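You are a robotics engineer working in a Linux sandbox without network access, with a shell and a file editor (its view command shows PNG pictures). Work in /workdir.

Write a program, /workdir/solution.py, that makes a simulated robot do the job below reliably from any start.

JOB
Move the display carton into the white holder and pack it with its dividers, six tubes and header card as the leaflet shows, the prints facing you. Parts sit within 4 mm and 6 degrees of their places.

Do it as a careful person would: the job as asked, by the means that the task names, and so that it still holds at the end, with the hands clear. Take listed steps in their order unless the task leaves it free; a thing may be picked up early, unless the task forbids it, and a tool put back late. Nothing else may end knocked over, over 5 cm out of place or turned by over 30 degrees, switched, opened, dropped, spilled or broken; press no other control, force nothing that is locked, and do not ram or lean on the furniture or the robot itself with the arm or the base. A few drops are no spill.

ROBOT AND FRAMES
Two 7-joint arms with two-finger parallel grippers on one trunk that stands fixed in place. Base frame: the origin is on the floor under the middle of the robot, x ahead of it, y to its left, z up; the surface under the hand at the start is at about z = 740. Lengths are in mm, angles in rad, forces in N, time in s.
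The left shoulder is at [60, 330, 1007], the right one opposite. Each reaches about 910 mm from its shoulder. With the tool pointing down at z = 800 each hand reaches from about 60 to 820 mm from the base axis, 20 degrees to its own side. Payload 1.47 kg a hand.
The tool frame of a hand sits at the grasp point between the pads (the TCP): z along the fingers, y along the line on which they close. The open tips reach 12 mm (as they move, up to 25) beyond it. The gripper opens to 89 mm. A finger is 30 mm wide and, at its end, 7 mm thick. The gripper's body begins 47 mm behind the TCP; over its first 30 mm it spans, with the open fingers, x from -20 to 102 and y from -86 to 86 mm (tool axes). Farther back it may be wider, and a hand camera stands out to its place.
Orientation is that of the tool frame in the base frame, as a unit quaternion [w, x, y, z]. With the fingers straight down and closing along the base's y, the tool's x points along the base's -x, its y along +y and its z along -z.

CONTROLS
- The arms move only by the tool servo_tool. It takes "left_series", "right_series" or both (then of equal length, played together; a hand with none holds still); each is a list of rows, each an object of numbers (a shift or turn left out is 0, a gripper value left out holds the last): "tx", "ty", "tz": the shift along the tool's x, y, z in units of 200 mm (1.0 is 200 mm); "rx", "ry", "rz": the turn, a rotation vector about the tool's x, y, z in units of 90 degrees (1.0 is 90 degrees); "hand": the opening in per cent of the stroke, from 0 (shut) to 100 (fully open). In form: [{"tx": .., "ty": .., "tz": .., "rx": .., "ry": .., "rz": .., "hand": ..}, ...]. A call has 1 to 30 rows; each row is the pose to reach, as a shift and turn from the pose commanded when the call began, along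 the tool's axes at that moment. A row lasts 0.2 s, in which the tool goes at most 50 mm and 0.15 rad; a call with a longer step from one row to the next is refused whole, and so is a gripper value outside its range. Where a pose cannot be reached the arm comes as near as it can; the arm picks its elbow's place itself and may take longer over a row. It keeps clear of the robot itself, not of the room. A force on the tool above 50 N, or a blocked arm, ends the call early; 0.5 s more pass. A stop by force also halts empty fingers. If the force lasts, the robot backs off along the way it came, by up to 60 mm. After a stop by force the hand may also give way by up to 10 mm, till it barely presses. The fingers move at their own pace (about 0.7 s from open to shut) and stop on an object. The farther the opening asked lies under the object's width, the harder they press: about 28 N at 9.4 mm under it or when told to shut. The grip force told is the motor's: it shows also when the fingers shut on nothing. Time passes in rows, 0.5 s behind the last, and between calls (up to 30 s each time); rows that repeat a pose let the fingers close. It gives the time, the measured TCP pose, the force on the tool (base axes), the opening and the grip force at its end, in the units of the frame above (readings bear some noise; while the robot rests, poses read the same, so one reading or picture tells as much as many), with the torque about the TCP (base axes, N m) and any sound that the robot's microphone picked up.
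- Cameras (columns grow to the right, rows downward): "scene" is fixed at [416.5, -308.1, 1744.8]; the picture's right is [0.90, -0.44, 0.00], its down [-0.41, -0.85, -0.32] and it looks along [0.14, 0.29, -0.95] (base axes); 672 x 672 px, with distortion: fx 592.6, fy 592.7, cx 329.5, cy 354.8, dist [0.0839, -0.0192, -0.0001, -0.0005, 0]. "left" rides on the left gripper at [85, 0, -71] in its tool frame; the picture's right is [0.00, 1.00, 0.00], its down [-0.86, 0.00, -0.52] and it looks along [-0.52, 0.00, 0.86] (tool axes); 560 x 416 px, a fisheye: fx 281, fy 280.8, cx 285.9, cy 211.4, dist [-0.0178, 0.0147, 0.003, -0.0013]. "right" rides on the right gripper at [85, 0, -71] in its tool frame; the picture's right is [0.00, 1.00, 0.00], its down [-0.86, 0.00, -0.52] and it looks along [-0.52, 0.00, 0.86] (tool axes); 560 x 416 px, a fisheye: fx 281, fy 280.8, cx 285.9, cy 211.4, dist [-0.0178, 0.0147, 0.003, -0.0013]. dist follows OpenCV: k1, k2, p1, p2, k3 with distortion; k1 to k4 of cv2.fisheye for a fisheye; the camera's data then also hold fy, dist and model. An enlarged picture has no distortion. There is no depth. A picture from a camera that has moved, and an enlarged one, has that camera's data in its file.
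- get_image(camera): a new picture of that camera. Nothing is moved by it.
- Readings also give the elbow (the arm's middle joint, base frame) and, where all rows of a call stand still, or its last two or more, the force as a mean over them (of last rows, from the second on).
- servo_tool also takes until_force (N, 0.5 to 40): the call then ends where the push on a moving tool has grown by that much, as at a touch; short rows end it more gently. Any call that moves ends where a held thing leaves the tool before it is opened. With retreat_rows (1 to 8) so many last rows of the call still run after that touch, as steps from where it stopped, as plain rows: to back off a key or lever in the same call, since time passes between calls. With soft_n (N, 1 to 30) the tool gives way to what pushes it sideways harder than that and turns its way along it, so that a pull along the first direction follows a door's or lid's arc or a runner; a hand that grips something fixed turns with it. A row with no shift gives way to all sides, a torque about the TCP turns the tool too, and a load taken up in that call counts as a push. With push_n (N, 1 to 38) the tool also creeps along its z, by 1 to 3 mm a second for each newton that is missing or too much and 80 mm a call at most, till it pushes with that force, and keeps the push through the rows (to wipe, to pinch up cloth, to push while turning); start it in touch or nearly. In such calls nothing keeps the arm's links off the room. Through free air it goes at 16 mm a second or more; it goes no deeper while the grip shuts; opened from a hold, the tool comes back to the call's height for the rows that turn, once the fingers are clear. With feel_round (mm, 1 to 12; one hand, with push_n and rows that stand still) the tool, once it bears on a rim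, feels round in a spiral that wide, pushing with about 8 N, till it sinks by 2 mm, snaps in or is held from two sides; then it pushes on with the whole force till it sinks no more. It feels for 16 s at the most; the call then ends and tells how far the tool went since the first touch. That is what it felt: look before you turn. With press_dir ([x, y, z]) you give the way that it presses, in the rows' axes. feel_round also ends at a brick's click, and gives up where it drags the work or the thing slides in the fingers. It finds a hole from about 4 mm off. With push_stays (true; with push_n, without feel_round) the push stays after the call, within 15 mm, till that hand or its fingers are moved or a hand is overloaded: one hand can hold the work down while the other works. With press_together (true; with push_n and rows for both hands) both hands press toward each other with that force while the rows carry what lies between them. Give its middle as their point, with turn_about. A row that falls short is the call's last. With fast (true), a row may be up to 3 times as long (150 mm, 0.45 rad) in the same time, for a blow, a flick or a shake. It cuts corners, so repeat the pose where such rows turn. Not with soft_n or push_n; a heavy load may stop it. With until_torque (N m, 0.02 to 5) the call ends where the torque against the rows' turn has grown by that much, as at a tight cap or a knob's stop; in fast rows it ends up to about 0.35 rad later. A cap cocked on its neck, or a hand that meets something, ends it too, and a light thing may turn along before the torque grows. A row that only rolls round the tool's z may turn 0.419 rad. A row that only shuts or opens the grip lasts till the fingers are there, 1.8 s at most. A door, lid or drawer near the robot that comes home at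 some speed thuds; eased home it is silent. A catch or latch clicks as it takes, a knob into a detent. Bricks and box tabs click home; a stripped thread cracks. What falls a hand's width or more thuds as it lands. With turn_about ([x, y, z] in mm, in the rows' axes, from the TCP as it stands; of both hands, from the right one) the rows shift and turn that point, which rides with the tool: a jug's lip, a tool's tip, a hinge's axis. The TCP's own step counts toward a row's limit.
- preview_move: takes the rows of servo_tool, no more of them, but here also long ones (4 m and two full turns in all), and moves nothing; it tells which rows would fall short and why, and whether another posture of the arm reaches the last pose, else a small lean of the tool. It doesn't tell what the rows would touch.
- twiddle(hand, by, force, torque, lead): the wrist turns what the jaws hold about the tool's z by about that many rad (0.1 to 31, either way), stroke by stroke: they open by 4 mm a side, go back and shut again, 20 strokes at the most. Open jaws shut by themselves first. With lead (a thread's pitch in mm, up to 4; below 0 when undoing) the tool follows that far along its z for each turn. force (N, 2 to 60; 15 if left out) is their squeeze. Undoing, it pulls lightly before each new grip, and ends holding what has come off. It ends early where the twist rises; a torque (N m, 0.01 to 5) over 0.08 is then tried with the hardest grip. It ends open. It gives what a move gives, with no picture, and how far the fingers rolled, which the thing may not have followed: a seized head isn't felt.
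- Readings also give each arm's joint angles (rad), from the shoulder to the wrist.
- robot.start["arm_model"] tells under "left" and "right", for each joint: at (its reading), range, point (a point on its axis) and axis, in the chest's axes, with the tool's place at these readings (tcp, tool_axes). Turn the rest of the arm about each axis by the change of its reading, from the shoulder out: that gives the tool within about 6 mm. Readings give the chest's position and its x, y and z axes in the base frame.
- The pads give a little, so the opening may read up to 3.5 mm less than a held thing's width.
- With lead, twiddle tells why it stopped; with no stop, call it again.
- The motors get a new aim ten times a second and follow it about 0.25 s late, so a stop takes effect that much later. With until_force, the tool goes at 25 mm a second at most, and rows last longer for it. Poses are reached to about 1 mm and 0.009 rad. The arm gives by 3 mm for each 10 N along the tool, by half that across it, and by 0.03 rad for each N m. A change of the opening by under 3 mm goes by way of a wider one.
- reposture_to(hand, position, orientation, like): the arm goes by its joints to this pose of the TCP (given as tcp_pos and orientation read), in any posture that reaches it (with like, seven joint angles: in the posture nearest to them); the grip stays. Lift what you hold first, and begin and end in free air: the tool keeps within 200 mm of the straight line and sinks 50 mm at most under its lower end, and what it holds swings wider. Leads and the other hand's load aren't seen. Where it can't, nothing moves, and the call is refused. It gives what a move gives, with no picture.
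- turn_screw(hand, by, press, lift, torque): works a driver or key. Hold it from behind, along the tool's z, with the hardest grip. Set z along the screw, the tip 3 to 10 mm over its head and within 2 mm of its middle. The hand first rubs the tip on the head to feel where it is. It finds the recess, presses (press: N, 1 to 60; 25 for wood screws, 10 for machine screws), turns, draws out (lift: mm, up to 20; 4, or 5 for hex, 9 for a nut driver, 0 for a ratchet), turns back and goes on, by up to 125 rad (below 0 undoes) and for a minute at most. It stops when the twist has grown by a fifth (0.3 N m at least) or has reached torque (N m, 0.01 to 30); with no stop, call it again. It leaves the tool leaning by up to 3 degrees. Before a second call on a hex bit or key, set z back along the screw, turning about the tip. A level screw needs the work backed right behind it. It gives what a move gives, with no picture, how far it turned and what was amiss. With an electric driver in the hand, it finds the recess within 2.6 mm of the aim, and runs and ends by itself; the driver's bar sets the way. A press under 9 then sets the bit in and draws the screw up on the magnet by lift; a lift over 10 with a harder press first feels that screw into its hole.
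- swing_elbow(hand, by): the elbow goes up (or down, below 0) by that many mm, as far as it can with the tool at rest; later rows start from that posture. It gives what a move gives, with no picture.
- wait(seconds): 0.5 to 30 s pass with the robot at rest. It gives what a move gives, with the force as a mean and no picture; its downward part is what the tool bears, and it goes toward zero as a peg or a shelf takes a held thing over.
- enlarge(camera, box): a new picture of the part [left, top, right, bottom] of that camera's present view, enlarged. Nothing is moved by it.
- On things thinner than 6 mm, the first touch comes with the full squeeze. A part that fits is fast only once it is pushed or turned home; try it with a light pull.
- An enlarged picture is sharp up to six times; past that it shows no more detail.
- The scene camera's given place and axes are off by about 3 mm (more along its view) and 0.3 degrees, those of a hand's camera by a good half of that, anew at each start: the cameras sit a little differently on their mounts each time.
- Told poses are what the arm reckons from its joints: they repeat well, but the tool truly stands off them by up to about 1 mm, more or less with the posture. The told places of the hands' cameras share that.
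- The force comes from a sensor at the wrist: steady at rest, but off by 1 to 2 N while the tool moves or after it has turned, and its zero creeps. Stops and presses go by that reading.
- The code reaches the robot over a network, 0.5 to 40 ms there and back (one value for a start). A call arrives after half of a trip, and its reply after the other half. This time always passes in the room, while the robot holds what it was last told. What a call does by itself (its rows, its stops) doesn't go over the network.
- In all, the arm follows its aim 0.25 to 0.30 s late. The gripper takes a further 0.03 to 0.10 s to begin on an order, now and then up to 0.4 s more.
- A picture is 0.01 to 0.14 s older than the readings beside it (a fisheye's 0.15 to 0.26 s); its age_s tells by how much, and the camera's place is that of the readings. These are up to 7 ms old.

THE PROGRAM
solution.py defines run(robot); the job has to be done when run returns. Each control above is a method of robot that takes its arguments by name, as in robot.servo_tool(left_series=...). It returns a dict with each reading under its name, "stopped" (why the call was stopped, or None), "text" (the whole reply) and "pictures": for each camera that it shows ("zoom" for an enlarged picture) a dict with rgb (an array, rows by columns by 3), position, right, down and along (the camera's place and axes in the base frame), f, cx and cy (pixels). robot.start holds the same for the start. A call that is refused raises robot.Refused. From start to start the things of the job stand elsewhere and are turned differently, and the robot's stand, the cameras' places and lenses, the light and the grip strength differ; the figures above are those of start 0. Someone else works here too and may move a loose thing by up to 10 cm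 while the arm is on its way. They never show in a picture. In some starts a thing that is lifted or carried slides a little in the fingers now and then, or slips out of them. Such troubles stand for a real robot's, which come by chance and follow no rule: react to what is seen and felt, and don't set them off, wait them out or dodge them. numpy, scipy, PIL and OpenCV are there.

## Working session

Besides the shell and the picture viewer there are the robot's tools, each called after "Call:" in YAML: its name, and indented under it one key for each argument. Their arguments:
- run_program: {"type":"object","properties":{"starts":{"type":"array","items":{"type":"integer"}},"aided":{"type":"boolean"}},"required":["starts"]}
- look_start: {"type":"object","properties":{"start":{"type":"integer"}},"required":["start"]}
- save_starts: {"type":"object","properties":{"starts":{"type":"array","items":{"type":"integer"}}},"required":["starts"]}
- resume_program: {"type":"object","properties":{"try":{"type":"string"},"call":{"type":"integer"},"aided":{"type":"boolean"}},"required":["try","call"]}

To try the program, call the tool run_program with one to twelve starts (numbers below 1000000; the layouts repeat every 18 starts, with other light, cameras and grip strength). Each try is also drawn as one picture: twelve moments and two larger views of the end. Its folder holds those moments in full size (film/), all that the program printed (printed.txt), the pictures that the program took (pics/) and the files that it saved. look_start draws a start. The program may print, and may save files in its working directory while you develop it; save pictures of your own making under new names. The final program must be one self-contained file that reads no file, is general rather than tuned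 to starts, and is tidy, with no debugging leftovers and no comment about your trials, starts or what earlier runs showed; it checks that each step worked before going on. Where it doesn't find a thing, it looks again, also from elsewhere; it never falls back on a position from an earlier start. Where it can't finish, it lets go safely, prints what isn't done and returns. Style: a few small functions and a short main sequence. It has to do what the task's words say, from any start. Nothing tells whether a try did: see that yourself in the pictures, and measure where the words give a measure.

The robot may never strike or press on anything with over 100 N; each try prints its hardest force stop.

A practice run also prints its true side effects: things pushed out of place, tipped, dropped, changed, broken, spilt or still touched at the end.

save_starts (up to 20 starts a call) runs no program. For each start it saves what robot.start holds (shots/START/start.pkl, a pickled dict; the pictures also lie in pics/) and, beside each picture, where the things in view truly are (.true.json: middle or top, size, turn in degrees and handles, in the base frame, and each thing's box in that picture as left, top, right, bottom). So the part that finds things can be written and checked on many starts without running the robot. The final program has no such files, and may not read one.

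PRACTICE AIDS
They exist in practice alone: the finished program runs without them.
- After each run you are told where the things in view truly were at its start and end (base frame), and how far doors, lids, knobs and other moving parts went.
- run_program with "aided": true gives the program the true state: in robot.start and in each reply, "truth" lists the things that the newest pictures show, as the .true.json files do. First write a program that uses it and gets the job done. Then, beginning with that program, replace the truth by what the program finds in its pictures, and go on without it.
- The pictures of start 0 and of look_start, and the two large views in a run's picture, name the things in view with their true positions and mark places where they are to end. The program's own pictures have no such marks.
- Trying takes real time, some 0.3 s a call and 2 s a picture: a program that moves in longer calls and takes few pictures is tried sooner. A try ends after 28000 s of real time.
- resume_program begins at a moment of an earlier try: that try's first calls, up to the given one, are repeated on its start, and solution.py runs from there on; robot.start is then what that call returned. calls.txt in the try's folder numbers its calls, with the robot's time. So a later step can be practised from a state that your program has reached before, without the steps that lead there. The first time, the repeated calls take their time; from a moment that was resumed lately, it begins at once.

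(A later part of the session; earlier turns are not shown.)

```bash
cd /workdir; ls; wc -l src/*; cat src/p1_geom.py src/p2_vision.py
```

```text
dev
mk.sh
old
pics
runs
shots
solution.py
src
start0
  282 src/p1_geom.py
  238 src/p2_vision.py
  224 src/p3_arm.py
  146 src/p4_plan.py
  566 src/p5_job.py
 1456 total
"""Packs the counter display: carton into the holder, then dividers, tubes and header card.

Every thing is a union of coloured convex solids. The two hand cameras find the things by
colour and measure them by their edges; the same solids serve to plan clear grips and ways.
Lengths are in mm, angles in degrees, joint angles in rad.
"""
from collections import Counter, namedtuple
from contextlib import suppress
from functools import cached_property, lru_cache
from itertools import accumulate, product

import cv2
import numpy as np
from numpy.linalg import inv, norm
from scipy.spatial import ConvexHull
from scipy.spatial.transform import Rotation

BENCH_TOP = 740.0
LENS = np.array([85.0, 0, -71])
ANY, GREY, WHITE, BLACK, BROWN, CREAM, PINK, RED, MINT, GREEN, PAPER = range(11)
RANDOM = np.random.default_rng(0)


# ---------------------------------------------------------------- geometry

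def pose(shift=(0, 0, 0), rx=0, ry=0, rz=0):
    matrix = np.eye(4)
    matrix[:3, :3] = Rotation.from_euler("xyz", [rx, ry, rz], degrees=True).as_matrix()
    matrix[:3, 3] = shift
    return matrix


def frame(position, axes):
    matrix = pose(position)
    matrix[:3, :3] = np.transpose(axes)
    return matrix


def lifted(place, height):
    result = place.copy()
    result[2, 3] += height
    return result


def backed(tool, length):
    return tool @ pose((0, 0, -length))


def nudged(poses, steps, pivot):
    """The poses shifted and turned about their own point `pivot` by steps of six numbers."""
    turns = Rotation.from_rotvec(np.radians(steps[..., 3:])).as_matrix() @ poses[..., :3, :3]
    result = np.array(np.broadcast_to(poses, turns.shape[:-2] + (4, 4)))
    result[..., :3, 3] += steps[..., :3] + (poses[..., :3, :3] - turns) @ pivot
    result[..., :3, :3] = turns
    return result


def carried(poses, points):
    return points @ np.swapaxes(poses[..., :3, :3], -1, -2) + poses[..., None, :3, 3]


def turn_between(start, end):
    """The rotation vector (rad, base axes) that turns one pose into another."""
    return cv2.Rodrigues(end[:3, :3] @ start[:3, :3].T)[0].ravel()


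def distance(a, b, pivot=(0, 0, 0)):
    """How far (mm) and by how much of a turn two poses differ."""
    return norm((a - b)[:3] @ np.r_[pivot, 1]), np.degrees(norm(turn_between(a, b)))


def unit(vectors):
    return vectors / (norm(vectors, axis=-1, keepdims=True) + 1e-12)


def prism(outline, axis, low, high):
    return np.vstack([np.insert(np.array(outline, float), axis, end, 1) for end in (low, high)])


def circle(radius, corners=24):
    angles = np.arange(corners) * 2 * np.pi / corners
    return radius * np.c_[np.cos(angles), np.sin(angles)]


def box(xs, ys, zs):
    return np.array(list(product(xs, ys, zs)), float)


def both(points, axis=1):
    return [points, points * np.where(np.arange(3) == axis, -1, 1)]


class Shape:
    """Convex solids, given in groups of (colour, [corner points, ...])."""

    def __init__(self, *groups):
        self.colours = [colour for colour, solids in groups for _ in solids]
        self.hulls = [ConvexHull(points) for _, solids in groups for points in solids]
        self.corners = [hull.points[hull.vertices] for hull in self.hulls]
        self.planes = [np.unique(hull.equations.round(6), axis=0) for hull in self.hulls]
        points = np.vstack(self.corners)
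        self.middle = (points.min(0) + points.max(0)) / 2
        self.radius = norm(points - self.middle, axis=1).max()

    @cached_property
    def surface(self):
        """Evenly strewn points of the open surface, with their normals and colours."""
        triangles = np.vstack([hull.points[hull.simplices] for hull in self.hulls])
        normals = np.vstack([hull.equations[:, :3] for hull in self.hulls])
        colours = np.repeat(self.colours, [len(hull.simplices) for hull in self.hulls])
        areas = norm(np.cross(*np.diff(triangles, axis=1).swapaxes(0, 1)), axis=1)
        share, u, v = np.outer(1.220744085 ** -np.arange(1, 4), np.arange(8000) + 0.5) % 1
        pick = np.searchsorted(np.cumsum(areas), share * areas.sum())
        weights = np.c_[1 - np.sqrt(u), np.sqrt(u) * (1 - v), np.sqrt(u) * v]
        points = np.einsum("nk,nkc->nc", weights, triangles[pick])
        outside = np.c_[points + 0.05 * normals[pick], np.ones(len(pick))]
        free = np.all([(outside @ planes.T).max(1) > 0 for planes in self.planes], 0)
        return points[free], normals[pick[free]], colours[pick[free]]

    @cached_property
    def edges(self):
        """Points along all edges, with the edges' directions."""
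        points, directions = [], []
        for hull in (h for h, colour in zip(self.hulls, self.colours) if colour != ANY):
            for face, k in np.ndindex(hull.neighbors.shape):
                other = hull.neighbors[face, k]
                if other > face and not np.allclose(*hull.equations[[face, other]], atol=1e-4):
                    a, b = hull.points[np.delete(hull.simplices[face], k)]
                    count = int(norm(b - a) / min(2.5, self.radius / 40)) + 1
                    points.append(a + np.outer((np.arange(count) + 0.5) / count, b - a))
                    directions.append(np.tile(unit(b - a), (count, 1)))
        return np.vstack(points), np.vstack(directions)


class Body:
    def __init__(self, shape, place, name="robot"):
        self.shape, self.pose, self.name = shape, place, name
        self.pivot = shape.middle if shape else np.zeros(3)

    @property
    def middle(self):
        return carried(self.pose, self.pivot)[0]


class Solids:
    """The convex solids of some bodies, in the base frame."""

    def __init__(self, bodies):
        self.bodies = bodies
        self.firsts = np.cumsum([0] + [len(body.shape.colours) for body in bodies[:-1]])
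        self.colours = np.array([c for body in bodies for c in body.shape.colours] + [GREY])
        self.corners = [carried(b.pose, points) for b in bodies for points in b.shape.corners]
        self.planes = [planes @ back for b in bodies for back in [inv(b.pose)]
                       for planes in b.shape.planes]

    def cast(self, origin, rays):
        """Range, normal and number of the solid that each ray meets first (-1: none)."""
        depth, normal = np.full(len(rays), 1e5), np.zeros((len(rays), 3))
        solid = np.full(len(rays), -1)
        for number, (corners, planes) in enumerate(zip(self.corners, self.planes)):
            sight = unit(corners - origin)
            axis = unit(sight.mean(0))
            cone = (sight @ axis).min()
            near = np.nonzero(rays @ axis >= (cone if cone > 0 else -1))[0]
            slope = rays[near] @ planes[:, :3].T + 1e-12
            ranges = -(planes[:, :3] @ origin + planes[:, 3]) / slope
            entries = np.where(slope < 0, ranges, -np.inf)
            entry, leave = entries.max(1), np.where(slope > 0, ranges, np.inf).min(1)
            hit = (entry > 0) & (entry < np.minimum(leave, depth[near]))
            depth[near[hit]], solid[near[hit]] = entry[hit], number
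            normal[near[hit]] = planes[entries[hit].argmax(1), :3]
        return depth, normal, solid

    @cached_property
    def packed(self):
        starts = [np.cumsum([0] + [len(a) for a in arrays[:-1]])
                  for arrays in (self.corners, self.planes)]
        return np.vstack(self.corners), np.vstack(self.planes), *starts

    def gaps(self, other):
        """A lower bound of the distance from each of these bodies to the other's."""
        def beyond(a, b):
            heights = a.packed[0] @ b.packed[1][:, :3].T
            lowest = np.minimum.reduceat(heights, a.packed[2], 0) + b.packed[1][:, 3]
            return np.maximum.reduceat(lowest, b.packed[3], 1)
        gaps = np.maximum(beyond(self, other), beyond(other, self).T)
        return np.minimum.reduceat(gaps.min(1), self.firsts)


# ---------------------------------------------------------------- the things
# Own frames: origin at the middle of the underside, x through the printed face, y along it.

def tube_shape(body, label, cap):
    def ring(z, thick, wide, pointed, angles, coat=0.0):
        return [(xs * (thick * np.cos(a) ** pointed + coat), ys * wide * np.sin(a), z)
                for a, xs, ys in product(angles, (1, -1), (1, -1))]
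    profile = [(16.6, 15.3, 15.2, 1), (39.2, 12, 18.2, 1.33), (72, 7.1, 21.9, 1.5),
               (101.6, 2.7, 22.1, 1.5), (118, 1.2, 22.9, 1.5)]
    skin = [ring(*level, np.radians([0, 14, 28, 42, 55, 72, 89])) for level in profile]
    prints = [ring(*level, np.linspace(0, angle, 5), 0.3)
              for level, angle in zip(profile[1:], (0.855, 0.79, 0.88))]
    return Shape((cap, [prism(circle(15), 2, 0, 16.6)]),
                 *[(colour, [np.array(low + high) for low, high in zip(rings, rings[1:])])
                   for colour, rings in ((body, skin), (label, prints))])


def card(outline):
    return prism(outline, 0, -1.5, 1.5)


def holder_shape():
    def block(face):
        return [(face, 6), (face + 10, 6), (face + 10, 22.4), (face + 5, 22.4), (face, 14.9)]
    blocks = [b for half in both(prism(block(48.7), 1, 45, 71)) for b in both(half, 0)]
    return Shape((WHITE, [box((-80, 76), (-112, 112), (5.9, 6))]),
                 (BLACK, blocks + both(prism(block(82.3), 0, -28, 28))))


def rack_shape():
    bars = [box((x + 1.8 * side, x + 6.7 * side), (-79.6, 79.6), (6, top))
            for x, top in ((-52, 19.2), (0, 19.2), (52, 31.4)) for side in (1, -1)]
    return Shape((GREY, [box((-77.5, 77.5), (-99.6, 99.6), (5.9, 6))]), (BLACK, bars))


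def carton_shape():
    ends = [prism([(x, 0), (x, 56), (-2 + 6 * side, 56), (-2 + 2 * side, 49), (-2 + 2 * side, 0)],
                  1, 72, 78) for x, side in ((-47.3, -1), (47.3, 1))]
    ends.append(box((-47.3, 47.3), (78, 81), (0, 56)))
    walls = [box((-47.3, 47.3), (-81, 81), (0, 3)), box((-47.3, -41.5), (-72, 72), (0, 40)),
             box((44.3, 47.3), (-72, 72), (0, 66)),
             prism([(37.5, 0), (37.5, 56), (38.5, 56), (41.4, 51), (41.4, 0)], 1, -72, 72)]
    return Shape((BROWN, walls + [half for end in ends for half in both(end)]))


def header_shape():
    dots = [(colour, [prism(circle(14.1) + (y, 91.5), 0, -1.2, -1)])
            for colour, y in ((BROWN, 42.1), (GREEN, 0), (RED, -42.1))]
    return Shape((BROWN, [box((-0.8, 1), (-70, 70), (0, 170))]),
                 (CREAM, [box((-1, -0.8), (-70, 70), (0, 119))]), *dots)


SHAPES = {
    "leaflet": Shape((PAPER, [prism([(-97, 0), (-94, 0), (72, 265), (69, 265)], 1, -210, 210)])),
    "parcel": Shape((BROWN, [box((-85, 85), (-160, 160), (0, 70))])),
    "holder": holder_shape(),
    "tray": Shape((BLACK, [box((-79, 79), (-114, 114), (0, 6)),
                           box((-65.5, 65.5), (-98, 98), (6, 20))])),
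    "rack": rack_shape(),
    "carton": carton_shape(),
    "long divider": Shape((BROWN, [
        card([(-75, 0), (75, 0), (77, 4), (77, 23.5), (-77, 23.5), (-77, 4)]),
        card([(-22.5, 23.5), (22.5, 23.5), (22.5, 42), (19.5, 48), (-19.5, 48), (-22.5, 42)]),
        *both(card([(26.5, 23.5), (77, 23.5), (77, 48), (29.5, 48), (26.5, 42)]))])),
    "short divider": Shape((BROWN, [
        card([(-38.5, 24.5), (38.5, 24.5), (38.5, 48), (-38.5, 48)]),
        *both(card([(1.9, 0), (36.5, 0), (38.5, 4), (38.5, 24.5), (1.9, 24.5)]))])),
    "header card": header_shape(),
    "cream tube": tube_shape(CREAM, BROWN, BROWN),
    "green tube": tube_shape(MINT, GREEN, GREY),
    "pink tube": tube_shape(PINK, RED, WHITE),
}
BENCH = Body(Shape((GREY, [box((200, 1200), (-900, 900), (-30, 0))])),
             pose((0, 0, BENCH_TOP)), "bench")


def fingertip(gap):
    """How far the fingertips reach beyond the TCP."""
    return np.sqrt(55 ** 2 - (gap / 2 - 10) ** 2) - 31.5


@lru_cache(None)
def gripper_shape(gap):
    y, z = gap / 2, fingertip(gap)
    finger = [box((-14, 14), (y, y + 2), (z - 36.5, z - 0.5)),
              box((-15, 15), (y + 2, y + 7.6), (z - 38, z)),
              box((-12, 12), (y + 6, y + 11.9), (z - 44, z - 14.7))]
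    links = prism([(y + 3, z - 44), (y + 14, z - 36), (y + 24, z - 42), (52 + 0.45 * gap, z - 66),
                   (52 + 0.4 * gap, z - 84), (15, -50)], 0, -12, 12)
    palm = np.vstack([box((-26, 26), (-53, 53), [-47]), box((-39, 39), (-53, 53), [-190])])
    return Shape((BLACK, [half for part in finger for half in both(part)]),
                 (ANY, [*both(links), palm, box((-58, -26), (-18, 18), (-122, -85)),
                        box((26, 110), (-14, 14), (-112, -75))]))


# ---------------------------------------------------------------- seeing

# Mean and spread of log brightness, log red/green and log blue/green, against the bench's.
TONES = {
    GREY: ((-0.07, 0, 0), (0.14, 0.018, 0.02)),
    WHITE: ((0.35, 0.015, -0.025), (0.1, 0.02, 0.025)),
    BLACK: ((-1.6, 0.01, 0), (0.4, 0.05, 0.05)),
    BROWN: ((-0.55, 0.31, -0.44), (0.4, 0.09, 0.12)),
    CREAM: ((0.15, 0.07, -0.16), (0.2, 0.035, 0.045)),
    PINK: ((0.03, 0.26, -0.02), (0.22, 0.08, 0.035)),
    RED: ((-0.65, 0.7, 0.01), (0.3, 0.2, 0.07)),
    MINT: ((0.02, -0.13, -0.17), (0.22, 0.045, 0.045)),
    GREEN: ((-0.78, -0.4, -0.27), (0.3, 0.17, 0.08)),
}


def tones(rgb):
    red, green, blue = cv2.split(np.log(cv2.GaussianBlur(rgb.astype(np.float32), (0, 0), 0.7) + 12))
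    return np.dstack([(red + green + blue) / 3, red - green, blue - green])


def bench_tone(rgb):
    """The commonest grey of a wide picture."""
    pixels = tones(rgb)[::4, ::4].reshape(-1, 3)
    pixels = pixels[(pixels[:, 0] > 4.2) & (norm(pixels[:, 1:], axis=1) < 0.2)]
    tone = np.median(pixels, 0)
    for _ in range(5):
        tone = pixels[norm((pixels - tone) / (0.25, 0.06, 0.06), axis=1) < 1].mean(0)
    return tone


class View(Body):
    """A hand camera's picture. Its pose is the tool's; `mount` is the camera's error on the hand."""

    def __init__(self, picture, tool, mount, grey, robot_bodies):
        super().__init__(None, tool, "view")
        axes = [picture[axis] for axis in ("right", "down", "along")]
        self.on_tool = frame(LENS, axes @ tool[:3, :3])
        self.mount, self.grey, self.robot_bodies = mount, grey, robot_bodies
        self.rgb = picture["rgb"]
        self.last = np.array(self.rgb.shape[1::-1]) - 1
        self.focal = np.array([picture["f"], picture.get("fy", picture["f"])])
        self.centre = np.array([picture["cx"], picture["cy"]])
        self.bend = picture["dist"] if picture.get("model") == "fisheye" else None

    @property
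    def camera(self):
        return self.pose @ self.mount.pose @ self.on_tool

    @property
    def eye(self):
        return self.camera[:3, 3]

    def radius_at(self, angle):
        if self.bend is None:
            return np.tan(np.minimum(angle, 1.5))
        return angle * np.polyval([*self.bend[::-1], 1], angle * angle)

    def project(self, points):
        seen = carried(inv(self.camera), points)
        off = np.hypot(seen[..., :1], seen[..., 1:2]) + 1e-9
        radius = self.radius_at(np.arctan2(off, seen[..., 2:]))
        return self.centre + self.focal * seen[..., :2] * (radius / off)

    def inside(self, pixels):
        ok = ((pixels > 2) & (pixels < self.last - 2)).all(-1)
        return ok if self.bend is None else ok & (norm(pixels - self.centre, axis=-1) < 285)

    def nearest(self, pixels):
        return np.moveaxis(np.clip(pixels + 0.5, 0, self.last).astype(int), -1, 0)

    @cached_property
    def membership(self):
        """For each colour, how likely each pixel is to show it."""
        tone = (tones(self.rgb) - self.grey).astype(np.float32)
        odds = np.zeros((PAPER + 1, *tone.shape[:2]), np.float32)
        for colour, (mean, spread) in TONES.items():
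            distance = (((tone - np.float32(mean)) / np.float32(spread)) ** 2).sum(2)
            odds[colour] = (1 + distance / 8) ** -5.5 / np.prod(spread)
        shares = odds / (odds.sum(0) + 0.5)
        shares[PAPER] = shares[WHITE] + shares[BROWN:].sum(0)
        return shares

    def render(self, solids):
        """For each pixel: range and number of the solid that it should show, and how well it does."""
        height, width = self.rgb.shape[:2]
        grid = np.dstack(np.meshgrid(np.arange(width), np.arange(height)))
        flat = (grid[::2, ::2].reshape(-1, 2) + 0.5 - self.centre) / self.focal
        angles = np.linspace(0, 1.45, 400)
        angle = np.interp(norm(flat, axis=1), self.radius_at(angles), angles)
        rays = np.c_[unit(flat) * np.sin(angle)[:, None], np.cos(angle)] @ self.camera[:3, :3].T
        depth, _, solid = solids.cast(self.eye, rays)
        index = (grid[..., 1] // 2) * ((width + 1) // 2) + grid[..., 0] // 2
        expected = np.take_along_axis(self.membership, solids.colours[solid][index][None], 0)[0]
        return depth[index] * self.inside(grid), solid[index], expected

    def evidence(self, others):
        """How much better each colour explains each pixel than the others do, and their range."""
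        depth, _, expected = self.render(Solids(others + self.robot_bodies))
        gain = self.membership - expected
        gain[ANY] = 0
        return gain, depth

    def match_edges(self, body, others, reach):
        """The body's visible edge points, and where the picture has an edge within reach of each.
        From afar only the edges between two colours count."""
        points, directions = body.shape.edges
        placed, directions = carried(body.pose, points), directions @ body.pose[:3, :3].T
        sight = placed - self.eye
        distance, aside = norm(sight, axis=1), 0.03 * unit(np.cross(sight, directions))
        solids = Solids([body] + others + [b for b in self.robot_bodies if b is not body])
        depth, normal, solid = zip(*[solids.cast(self.eye, unit(sight + s * aside))
                                     for s in (1, -1)])
        colour = solids.colours[np.array(solid)]
        creased = (abs(depth[0] - depth[1]) > 3) | ((normal[0] * normal[1]).sum(1) < 0.6)
        distinct = (colour[0] != colour[1]) | (creased & (reach <= 5))
        distinct &= (colour[0] != BLACK) | (colour[1] != BLACK)
        distinct &= (colour[0] != ANY) & (colour[1] != ANY)
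        pixels = self.project(placed)
        along = unit(self.project(placed + directions) - pixels)
        keep = (distinct & (np.maximum(*depth) > distance - 0.5) & self.inside(pixels)
                & (np.minimum(*depth) > distance - 8))
        points, pixels, along = points[keep], pixels[keep], along[keep]
        across, scale = along[:, ::-1] * (-1, 1), self.focal[0] / np.median(distance)
        shift, strength = self.steepest(pixels, along, across, colour[:, keep], max(2, reach * scale))
        return Match(self, body, points, pixels + shift[:, None] * across, across, strength, scale)

    def colour_change(self, lines, colours):
        """How well each place on the lines shows the change from the second colour to the first."""
        column, row = self.nearest(lines)
        lead = (self.membership[colours[0][:, None], row, column]
                - self.membership[colours[1][:, None], row, column])
        change = np.clip(0.15 + lead[:, 8:] - lead[:, :-8], 0.03, 1)
        return np.where((colours[0] == colours[1])[:, None], 1, change)

    def steepest(self, pixels, along, across, colours, reach):
        if not len(pixels):
            return np.zeros(0), np.zeros(0)
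        smooth = cv2.GaussianBlur(self.rgb.astype(np.float32), (0, 0), 0.8)
        offsets = np.arange(-np.ceil(reach) - 2, np.ceil(reach) + 2.1, 0.5)
        lines = pixels[:, None] + offsets[:, None] * across[:, None]
        profile = sum(cv2.remap(smooth, np.float32(lines + k * along[:, None]), None,
                                cv2.INTER_LINEAR, borderMode=cv2.BORDER_REPLICATE)
                      for k in (-1.5, 0, 1.5)) / 3
        slope = norm(profile[:, 4:-2] - profile[:, 2:-4], axis=2)
        before, here, after, offsets = slope[:, :-2], slope[:, 1:-1], slope[:, 2:], offsets[4:-4]
        change = self.colour_change(lines, colours)
        merit = ((here >= before) & (here > after)) * np.sqrt(here) * change
        merit *= np.exp(-(offsets / reach) ** 2)
        best = np.arange(len(pixels)), merit.argmax(1)
        shift = 0.25 * (before - after)[best] / np.minimum((before - 2 * here + after)[best], -1e-6)
        strength = np.clip((here[best] - 3) / 10, 0, 1) * (merit[best] > 0) * np.sqrt(change[best])
        return offsets[best[1]] + np.clip(shift, -0.5, 0.5), strength


class Match(namedtuple("Match", "view body points targets across strength scale")):
    def misses(self):
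        """How far (px) the body's edge points lie from the edges that were found for them."""
        pixels = self.view.project(carried(self.body.pose, self.points))
        return ((pixels - self.targets) * self.across).sum(1)


def fit_edges(bodies, views, others, free, reach=2.5):
    """Shifts and turns all in `free` ({body: spread}) till the bodies' edges
    meet those in the views. Returns the share of the first body's edge points that then do."""
    starts, steps = [item.pose for item in free], np.zeros(6 * len(free))

    def misses(steps):
        for (item, spread), start, step in zip(free.items(), starts, steps.reshape(-1, 6)):
            item.pose = nudged(start, step * spread, item.pivot)
        return np.hstack([match.misses() for match in matches])

    for window in np.geomspace(reach, 0.8, 4 if reach < 8 else 6):
        matches = [view.match_edges(body, [b for b in others + bodies if b is not body], window)
                   for view in views for body in bodies]
        strength = np.hstack([match.strength for match in matches])
        tolerance = np.hstack([np.full(len(m.points), max(0.4, window * m.scale / 4))
                               for m in matches])
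        miss, change = misses(steps), np.zeros(len(steps))
        slopes = np.transpose([(misses(steps + 0.01 * e) - miss) / 0.01 for e in np.eye(len(steps))])
        for _ in range(8):
            weight = 0.3 * strength / (1 + ((miss + slopes @ change) / tolerance) ** 2)
            weighted = slopes.T * weight
            change = -np.linalg.solve(weighted @ slopes + np.eye(len(steps)), weighted @ miss + steps)
        steps = steps + change
        miss = misses(steps)
    first = np.hstack([np.full(len(m.points), m.body is bodies[0]) for m in matches])
    return np.sum((abs(miss) < 2 * tolerance) & (strength > 0) & first) / (first.sum() + 10)


def agreement(bodies, views):
    """For each body: how well its pixels show its colours (0 to 1), and how much of it is seen."""
    total = np.zeros((2, len(bodies)))
    for view in views:
        solids = Solids(bodies + view.robot_bodies)
        depth, solid, expected = view.render(solids)
        seen = (depth > 0) & (solid >= 0)
        owner = np.searchsorted(solids.firsts, solid[seen], "right") - 1
        area = (depth[seen] / view.focal[0]) ** 2
        total += [np.bincount(owner, w, len(solids.bodies))[:len(bodies)]
                  for w in (area * expected[seen], area)]
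    return {body: (good / (area + 20), area) for body, good, area in zip(bodies, *total)}


def colour_scores(shape, poses, views, evidence, count):
    """For each pose: the colour evidence summed over the shape's image."""
    points, normals, colours = (array[:count] for array in shape.surface)
    placed, score = carried(poses, points), 0
    facing = normals @ np.swapaxes(poses[:, :3, :3], 1, 2)
    for view, (gain, depth) in zip(views, evidence):
        sight = view.eye - placed
        distance = np.sqrt(np.einsum("nmc,nmc->nm", sight, sight))
        column, row = view.nearest(view.project(placed))
        weight = np.einsum("nmc,nmc->nm", sight, facing).clip(0) / distance ** 3
        weight *= distance.mean() ** 2 / count * (distance < depth[row, column] + 4)
        score = score + (weight * gain[colours, row, column]).sum(1)
    return score


def search(body, starts, spread, views, others):
    """Moves the body to the pose, bred from `starts`, that suits the views' colours best."""
    evidence = [view.evidence(others) for view in views]
    poses = np.array(starts)
    rounds = [(60, 200, 1), (100, 80, 0.7), (200, 40, 0.5), (300, 16, 0.3), (600, 8, 0.18),
              (1200, 4, 0.1), (1600, 2, 0.06)]
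    for count, keep, share in rounds:
        score = colour_scores(body.shape, poses, views, evidence, count)
        best = poses[np.argsort(-score)]
        cells = np.round(np.c_[carried(best, body.pivot[None])[:, 0] / (spread[0] * share),
                               best[:, :3, 2]])
        best = best[np.sort(np.unique(cells, axis=0, return_index=True)[1])[:keep]]
        parents = best[np.arange(150000 // count) % len(best)]
        steps = RANDOM.normal(size=(len(parents), 6)) * spread * share
        poses = np.vstack([best, nudged(parents, steps * (RANDOM.random(steps.shape) < 0.7),
                                        body.pivot)])
    body.pose = poses[colour_scores(body.shape, poses, views, evidence, 2500).argmax()]
```

```bash
cd /workdir; cat src/p3_arm.py src/p4_plan.py
```

```text
# ---------------------------------------------------------------- the arms

class Mishap(Exception):
    """A step did not go as planned."""


class Refusal(Mishap):
    """The robot did not take a call, and nothing has moved."""


def limb(*joints):
    """A solid round some (point, radius) pairs."""
    ball = unit(np.vstack([box(*[(-1, 1)] * 3), np.eye(3), -np.eye(3)]))
    return Shape((ANY, [np.vstack([point + radius * ball for point, radius in joints])]))


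class Arm:
    """One arm with its gripper and camera."""

    def __init__(self, robot, side, readings):
        self.robot, self.side, self.readings = robot, side, readings
        self.sign = 1 if side == "left" else -1
        model = robot.start["arm_model"][side]
        chest = frame(robot.start["chest position"], robot.start["chest axes"])
        self.rest, self.limits = np.array(model["at"]), np.transpose(model["range"])
        self.points = carried(chest, np.array(model["point"]))
        self.axes = unit(model["axis"] @ chest[:3, :3].T)
        self.tool_at_rest = chest @ frame(model["tcp"], model["tool_axes"])
        low, high = carried(self.tool_at_rest, np.array([(0, 0, -205), (0, 0, -265)]))
        self.forearm = limb((self.points[3], 68), (self.points[5], 58))
        self.wrist = limb((self.points[5], 58), (low, 52), (high, 52))
        self.mount, self.grey, self.commanded = Body(None, np.eye(4)), None, self.tool
        self.lens = View(robot.start["pictures"][side], self.tool, self.mount, None, [])

    @property
    def tool(self):
        w, x, y, z = self.readings[f"{self.side}_orientation"]
        return frame(self.readings[f"{self.side}_tcp_pos"],
                     Rotation.from_quat([x, y, z, w]).as_matrix().T)

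    @property
    def joints(self):
        return np.array(self.readings[f"{self.side}_joint angles"])

    @property
    def gap(self):
        return max(0, self.readings[f"{self.side}_finger_gap"])

    @property
    def squeezes(self):
        return self.readings[f"{self.side}_grip_force"] > 8

    @property
    def holds(self):
        return self.squeezes and self.gap > 0.8

    def links(self, joints):
        """How far each link stands from its place in the arm's model."""
        steps = np.tile(np.eye(4), (7, 1, 1))
        steps[:, :3, :3] = Rotation.from_rotvec(self.axes * (joints - self.rest)[:, None]).as_matrix()
        steps[:, :3, 3] = self.points - np.einsum("kij,kj->ki", steps[:, :3, :3], self.points)
        return np.array(list(accumulate(steps, np.matmul)))

    def tool_at(self, joints):
        return self.links(joints)[-1] @ self.tool_at_rest

    def solve(self, target, guess=None):
        """Joints that put the tool there, elbow up and with room to spare; None where there are none."""
        wrist = target[:3, 3] - 247 * target[:3, 2] - self.points[0]
        if norm(wrist) > 725 or wrist[0] < 150:
            return None
        if guess is None:
            guess = np.array([-self.sign * np.arctan2(wrist[1], wrist[0]), 0.2, 0, 1.4, 0, 1.2, 0])
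            x, y, _ = target[:3, 0] @ self.tool_at(guess)[:3, :3]
            guess[6] = -self.sign * np.arctan2(y, x)
            joints = self.converge(target, guess)
            joints[6] = (joints[6] + np.pi) % (2 * np.pi) - np.pi
        else:
            joints = self.converge(target, guess.copy())
        within = (joints > self.limits[0] + 0.12) & (joints < self.limits[1] - 0.12)
        return joints if within.all() and joints[3] > 0.58 and joints[5] > 0.2 else None

    def converge(self, target, joints):
        free = [0, 1, 3, 4, 5, 6]
        for _ in range(30):
            links = self.links(joints)
            tool = links[-1] @ self.tool_at_rest
            error = np.r_[target[:3, 3] - tool[:3, 3], 300 * turn_between(tool, target)]
            if abs(error).max() < 0.3:
                return joints
            axes = np.einsum("kij,kj->ki", links[:, :3, :3], self.axes)
            levers = tool[:3, 3] - carried(links, self.points[:, None])[:, 0]
            slopes = np.hstack([np.cross(axes, levers), 300 * axes])[free]
            step = np.linalg.solve(slopes @ slopes.T + 100 * np.eye(6), slopes @ error)
            joints[free] += step * min(1, 0.4 / abs(step).max())
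        return joints * np.nan

    def bodies(self, joints=None, gap=None, tool=None):
        """Gripper, forearm and wrist: as they stand, or as they would at these joints."""
        if joints is None:
            joints, gap, tool = self.joints, self.gap, self.tool
        links = self.links(joints)
        tool = links[-1] @ self.tool_at_rest if tool is None else tool
        return [Body(gripper_shape(round(gap)), tool), Body(self.forearm, links[3]),
                Body(self.wrist, links[5])]

    def climb(self, joints, height):
        """Waypoints up to that height: straight up as far as the arm reaches, then by the shoulder."""
        rungs = [joints]
        for _ in range(8):
            tool = self.tool_at(rungs[-1])
            step = min(55, height - tool[2, 3])
            if step > 10:
                straight = self.solve(lifted(tool, step), rungs[-1])
                rungs.append(rungs[-1] - np.eye(7)[1] * step / 600 if straight is None else straight)
        return rungs[:2] + rungs[2:][-1:]

    def route(self, end, obstacles, load):
        """The lowest way to these joints that keeps the arm and its load well off the obstacles."""
        def gaps_at(joints):
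            moving = self.bodies(joints, self.gap)
            moving += [Body(load.shape, moving[0].pose @ inv(self.tool) @ load.pose)] if load else []
            return solids.gaps(Solids(moving))

        solids, routes = Solids(obstacles), []
        lowest = Solids([load or self.bodies()[0]]).packed[0][:, 2].min()
        over_tubes = BENCH_TOP + 140 + self.tool[2, 3] - lowest
        needed = np.where(gaps_at(self.joints) > 3, 2, -np.inf)
        near = distance(self.tool, self.tool_at(end))[0] < 60
        for height in [0] * int(near) + list(np.arange(over_tubes, 1200, 50)):
            corners = self.climb(self.joints, height) + self.climb(end, height)[::-1]
            gaps = []
            for a, b in zip(corners, corners[1:]):
                count = int(norm((b - a) * (700, 700, 500, 500, 300, 300, 130)) / 18) + 1
                gaps += [gaps_at(joints) for joints in np.linspace(a, b, count + 1)[1:]]
            crowding = np.sum(np.maximum(0, 30 - np.min(gaps, 1)) ** 2) + 1e6 * (gaps < needed).any()
            routes.append((crowding + 30 * len(routes), corners))
            if min(cost for cost, _ in routes) < 30 * len(routes):
                break
        cost, corners = min(routes, key=lambda route: route[0])
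        if cost > 1e6:
            raise Mishap("no clear way")
        return corners

    def call(self, control, **arguments):
        try:
            reply = getattr(self.robot, control)(**arguments)
        except self.robot.Refused as refusal:
            raise Refusal(str(refusal)) from refusal
        self.readings.update(reply)
        return reply

    def drive(self, target, control, **arguments):
        """A call that moves the tool. Only a touch that was asked for may stop it."""
        stopped = self.call(control, **arguments)["stopped"]
        self.commanded = self.tool if stopped or distance(self.tool, target)[0] > 8 else target
        if stopped and "until_force" not in arguments:
            raise Mishap(stopped)

    def travel(self, target, obstacles, load=None):
        """Goes through free air to a tool pose."""
        end = self.solve(target)
        if end is None:
            raise Mishap("out of reach")
        if abs(end - self.joints).max() < 0.06 and norm((target - self.tool)[:3, 3]) < 3:
            return
        corners = self.route(end, obstacles, load)
        stops = [joints for a, b in zip(corners, corners[1:])
                 for joints in np.linspace(a, b, int(abs(b - a)[:6].max() / 0.9) + 2)[1:]]
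        for joints in stops:
            self.swing(joints, target if joints is stops[-1] else self.tool_at(joints))

    def swing(self, joints, tool):
        """Goes by its joints to a posture; where that is refused, by short straight legs."""
        x, y, z, w = Rotation.from_matrix(tool[:3, :3]).as_quat().tolist()
        try:
            self.drive(tool, "reposture_to", hand=self.side, position=tool[:3, 3].tolist(),
                       orientation=[w, x, y, z], like=joints.tolist())
        except Refusal:
            for between in np.linspace(self.joints, joints, 5)[1:-1]:
                self.slide(self.tool_at(between))
            self.slide(tool)

    def slide(self, target, step=20, touch=None):
        """Goes straight to a tool pose, by `step` mm a row; with `touch` (N), till it meets something."""
        change = inv(self.commanded) @ target
        shift, turn = change[:3, 3], turn_between(np.eye(4), change)
        count = min(30, int(max(norm(shift) / step, norm(turn) / 0.06)) + 1)
        rows = np.outer(np.arange(1, count + 1) / count, np.r_[shift / 200, turn * 2 / np.pi])
        rows = [dict(zip(("tx", "ty", "tz", "rx", "ry", "rz"), row)) for row in rows.tolist()]
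        self.drive(target, "servo_tool", **{f"{self.side}_series": rows},
                   **({"until_force": touch} if touch else {}))

    def open_to(self, gap):
        if abs(gap - self.gap) > 3 or gap == 0:
            rows = [{"hand": min(100, gap / 0.888)}] * 2
            self.drive(self.commanded, "servo_tool", **{f"{self.side}_series": rows})

    def look(self, robot_bodies, focus=None, radius=0):
        """A wide view, or an enlarged one round a point; None if the camera does not face it."""
        if focus is None:
            picture = self.call("get_image", camera=self.side)["pictures"][self.side]
            self.grey = bench_tone(picture["rgb"]) if self.grey is None else self.grey
        else:
            self.lens.pose = self.tool
            middle = self.lens.project(focus)[0]
            if not self.lens.inside(middle):
                return None
            half = np.clip(self.lens.focal[0] * radius / norm(focus - self.lens.eye), 40, 170)
            middle = np.clip(middle, half, self.lens.last - half)
            corners = np.r_[middle - half, middle + half].astype(int).tolist()
            picture = self.call("enlarge", camera=self.side, box=corners)["pictures"]["zoom"]
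        return View(picture, self.tool, self.mount, self.grey, robot_bodies)

    def station(self, eye, focus, upside_down):
        """The tool pose that puts the camera at `eye`, looking at `focus` (y counts to its own side)."""
        eye, focus = (np.array([x, self.sign * y - 50, z]) for x, y, z in (eye, focus))
        sight = unit(focus - eye)
        bearing, slant = np.degrees([np.arctan2(sight[1], sight[0]), np.arccos(-sight[2])])
        turn = (pose(rx=180, rz=bearing + 180) @ pose(ry=31.2 - slant) if upside_down
                else pose(rx=180, rz=bearing) @ pose(ry=31.2 + slant))
        return pose(eye) @ turn @ pose(-LENS)


# ---------------------------------------------------------------- grips and plans

# A grip: the tool's poses in the part's frame, the fingers' gaps, how far the hand stays off
# before and after, and how much deeper it may go if nothing stops it.
Grip = namedtuple("Grip", "cost taken held width opening rise extra")
# One arm's taking or leaving of a part at a place, with the tubes that are in the way of it.
Step = namedtuple("Step", "cost arm grip place rise blockers")
HOVER, PASSING_COST = 76, 250
ACROSS_WIDTH = [pose(ry=side) for side in (90, -90)]
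ACROSS_HEIGHT = [pose(rx=90, rz=side) for side in (90, -90)]
ALL_ROUND = [pose(ry=90, rz=turn) for turn in range(0, 360, 10)]
MEETINGS = [pose((400, y, BENCH_TOP + height), rz=turn)
            for height in (130, 220) for turn in (0, 25, -25) for y in (0, 130, -130)]


class Plan(namedtuple("Plan", "cost part take leave")):
    """Where the two steps are those of different arms, the part is passed from hand to hand."""

    @property
    def blockers(self):
        return self.take.blockers + self.leave.blockers


def by_cost(entry):
    return entry[0]


def signed(*values):
    return sorted({sign * value for value in values for sign in (1, -1)})


def seating_grips(points, width, depth, openings, leans, rolls=(0,), rise=HOVER):
    """Grips from above on a part's faces, with the fingertips `depth` beyond one of the points.
    A roll only serves the taking: once it is free, the part settles flat between the pads."""
    grips = []
    for point, opening, lean, roll, flip in product(points, openings, leans, rolls, (0, 180)):
        above = pose(point, rx=180, rz=90 + flip)
        back = backed(pose(ry=lean), fingertip(width) - depth)
        cost = 0.02 * lean ** 2 + 0.3 * roll ** 2 + 0.2 * (abs(point[1]) - abs(points[0][1]))
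        grips.append(Grip(cost, above @ pose(rx=roll) @ back, above @ back, width, opening, rise, 0))
    return grips


def lifting_grips(points, ways, width, depth, opening, cost=0):
    """Grips that only serve to lift a part that lies; the fingers feel for what it lies on."""
    grips = []
    for point, way, lean, flip in product(points, ways, signed(0, 15, 30, 45), (0, 180)):
        corner = backed(pose(point) @ way, 15 * abs(np.sin(np.radians(lean))) - depth)
        tool = backed(corner @ pose(ry=lean) @ pose(rz=flip), fingertip(width))
        grips.append(Grip(cost + 0.03 * lean ** 2, tool, tool, width, opening, HOVER, 10))
    return grips


def pinching_grips(ys, zs, width):
    """Grips on a fallen card's faces, all round its rim; ys and zs mark a frame just inside that."""
    grips = []
    for y, z, heading, roll, flip in product(ys, zs, range(0, 360, 30), signed(0, 20, 40, 55), (0, 180)):
        ahead = pose((0, y, z), rx=heading)
        _, *outside = carried(ahead, np.array([0, 0, -15]))[0]
        if not (ys[0] - 6 < outside[0] < ys[-1] + 6 and zs[0] - 6 < outside[1] < zs[-1] + 6):
            taken, held = (backed(ahead @ pose(rx=angle, rz=90 + flip), fingertip(width) - 5)
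                           for angle in (roll, 0))
            grips.append(Grip(20 + 0.05 * roll ** 2, taken, held, width, 12 + abs(roll) // 4, HOVER, 0))
    return grips


SEATING = {
    "carton": seating_grips([(42.4, y, 46) for y in (0, 30, -30)], 10, 8, [36], signed(0, 12, 24, 36)),
    "long": seating_grips([(0, 0, 41)], 3, 7, [11], signed(0, 10, 20, 30), signed(0, 3, 6, 9)),
    "short": seating_grips([(0, y, 42.5) for y in (21, -21)], 3, 5.5, [14], signed(0, 8, 16, 24)),
    "header": seating_grips([(0, y, 161) for y in (0, 40, -40)], 2, 8, [20], signed(0, 15, 30, 45),
                            signed(0, 4, 8, 12, 16), rise=36),
    "tube": seating_grips([(0, 0, 104)], 10, 14, [36, 28], signed(0, 10, 20, 30, 40)),
}
LIFTING = {
    "carton": [],
    "long": lifting_grips([(0, y, 24) for y in signed(35, 55, 75)], ACROSS_HEIGHT, 48, -3, 58)
    + pinching_grips(signed(0, 38, 55, 71), (6, 24, 42), 3),
    "short": lifting_grips([(0, 0, z) for z in (8, 24, 40)], ACROSS_WIDTH, 77, -3, 87, cost=20)
    + lifting_grips([(0, y, 24) for y in signed(15, 32)], ACROSS_HEIGHT, 48, -3, 58)
    + pinching_grips(signed(16, 32), (6, 24, 42), 3),
    "header": pinching_grips(signed(0, 32, 64), (6, 45, 85, 125, 164), 2),
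    "tube": lifting_grips([(0, 0, 10)], ALL_ROUND, 31, 1, 46)
    + lifting_grips([(0, 0, 40), (0, 0, 64)], ACROSS_WIDTH, 38, 0, 60, cost=30),
}


def kind(part):
    return "tube" if part.name.endswith("tube") else part.name.split()[0]


def has_room(grip, tool, solids):
    """A quick first test: the hand points down, and its fingers meet nothing."""
    return tool[2, 2] < -0.35 and solids.gaps(
        Solids([Body(gripper_shape(grip.opening), tool)])).min() > 1.2


def rate(arm, grip, part, tool, ends, solids, movable=()):
    """What it costs to go straight between the tool pose at a part and each of `ends`,
    and the movable things in the way of that."""
    joints = arm.solve(tool)
    postures = [None if joints is None else arm.solve(end, joints) for end in ends]
    if any(posture is None for posture in postures):
        return np.inf, []
    bodies = arm.bodies(joints, grip.opening, tool)
    sweeps = [[Body(body.shape, pose(share * (end - tool)[:3, 3]) @ body.pose)
               for body in bodies for share in (0, 0.5, 1)] for end in ends]
    gaps = solids.gaps(Solids(sum(sweeps, [Body(gripper_shape(grip.width), tool)])))
    own = Solids([part]).gaps(Solids(sweeps[0]))[0]
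    if min(own, *(gap for body, gap in zip(solids.bodies, gaps) if body not in movable)) < 1.2:
        return np.inf, []
    blockers = [body for body, gap in zip(solids.bodies, gaps) if gap < 5 and body in movable]
    crowding = np.sum(np.maximum(0, 14 - np.maximum(0, np.r_[gaps, own])) ** 2)
    strain = (120 * max(0, 1.1 - postures[-1][3]) ** 2 + 2 * abs(joints[6])
              + 0.06 * max(0, -arm.sign * tool[1, 3]))
    return 0.3 * crowding + strain + 200 * len(blockers), blockers


def meeting(giving, taking, part, obstacles):
    """A pose in the air at which one step's hand can pass the part to the other's, or None."""
    first, second = giving.grip.held, taking.grip.taken
    grippers = [Solids([Body(gripper_shape(step.grip.opening), tool)])
                for step, tool in ((giving, first), (taking, second))]
    if grippers[0].gaps(grippers[1])[0] < 6 or first[:3, 2] @ second[:3, 2] < -0.75:
        return None
    down, across = unit(first[:3, 2] + second[:3, 2]), unit(first[:3, 2] - second[:3, 2])
    across *= giving.arm.sign
    between = frame((first + second)[:3, 3] / 2, [np.cross(across, down), -across, -down])
    solids = Solids(obstacles)
    for spot in MEETINGS:
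        placed = Body(part.shape, spot @ inv(between))
        hands = [(giving, placed.pose @ first), (taking, placed.pose @ second)]
        postures = [step.arm.solve(tool) for step, tool in hands]
        if any(posture is None for posture in postures):
            continue
        bodies = [step.arm.bodies(posture, step.grip.opening, tool)
                  for (step, tool), posture in zip(hands, postures)]
        if Solids(bodies[0]).gaps(Solids(bodies[1])).min() < 6:
            return None
        if solids.gaps(Solids(sum(bodies, [placed]))).min() > 40 and all(
                rate(step.arm, step.grip, placed, tool, [backed(tool, HOVER)], Solids(other))[0] < np.inf
                for (step, tool), other in zip(hands, bodies[::-1])):
            return placed.pose
    return None
```

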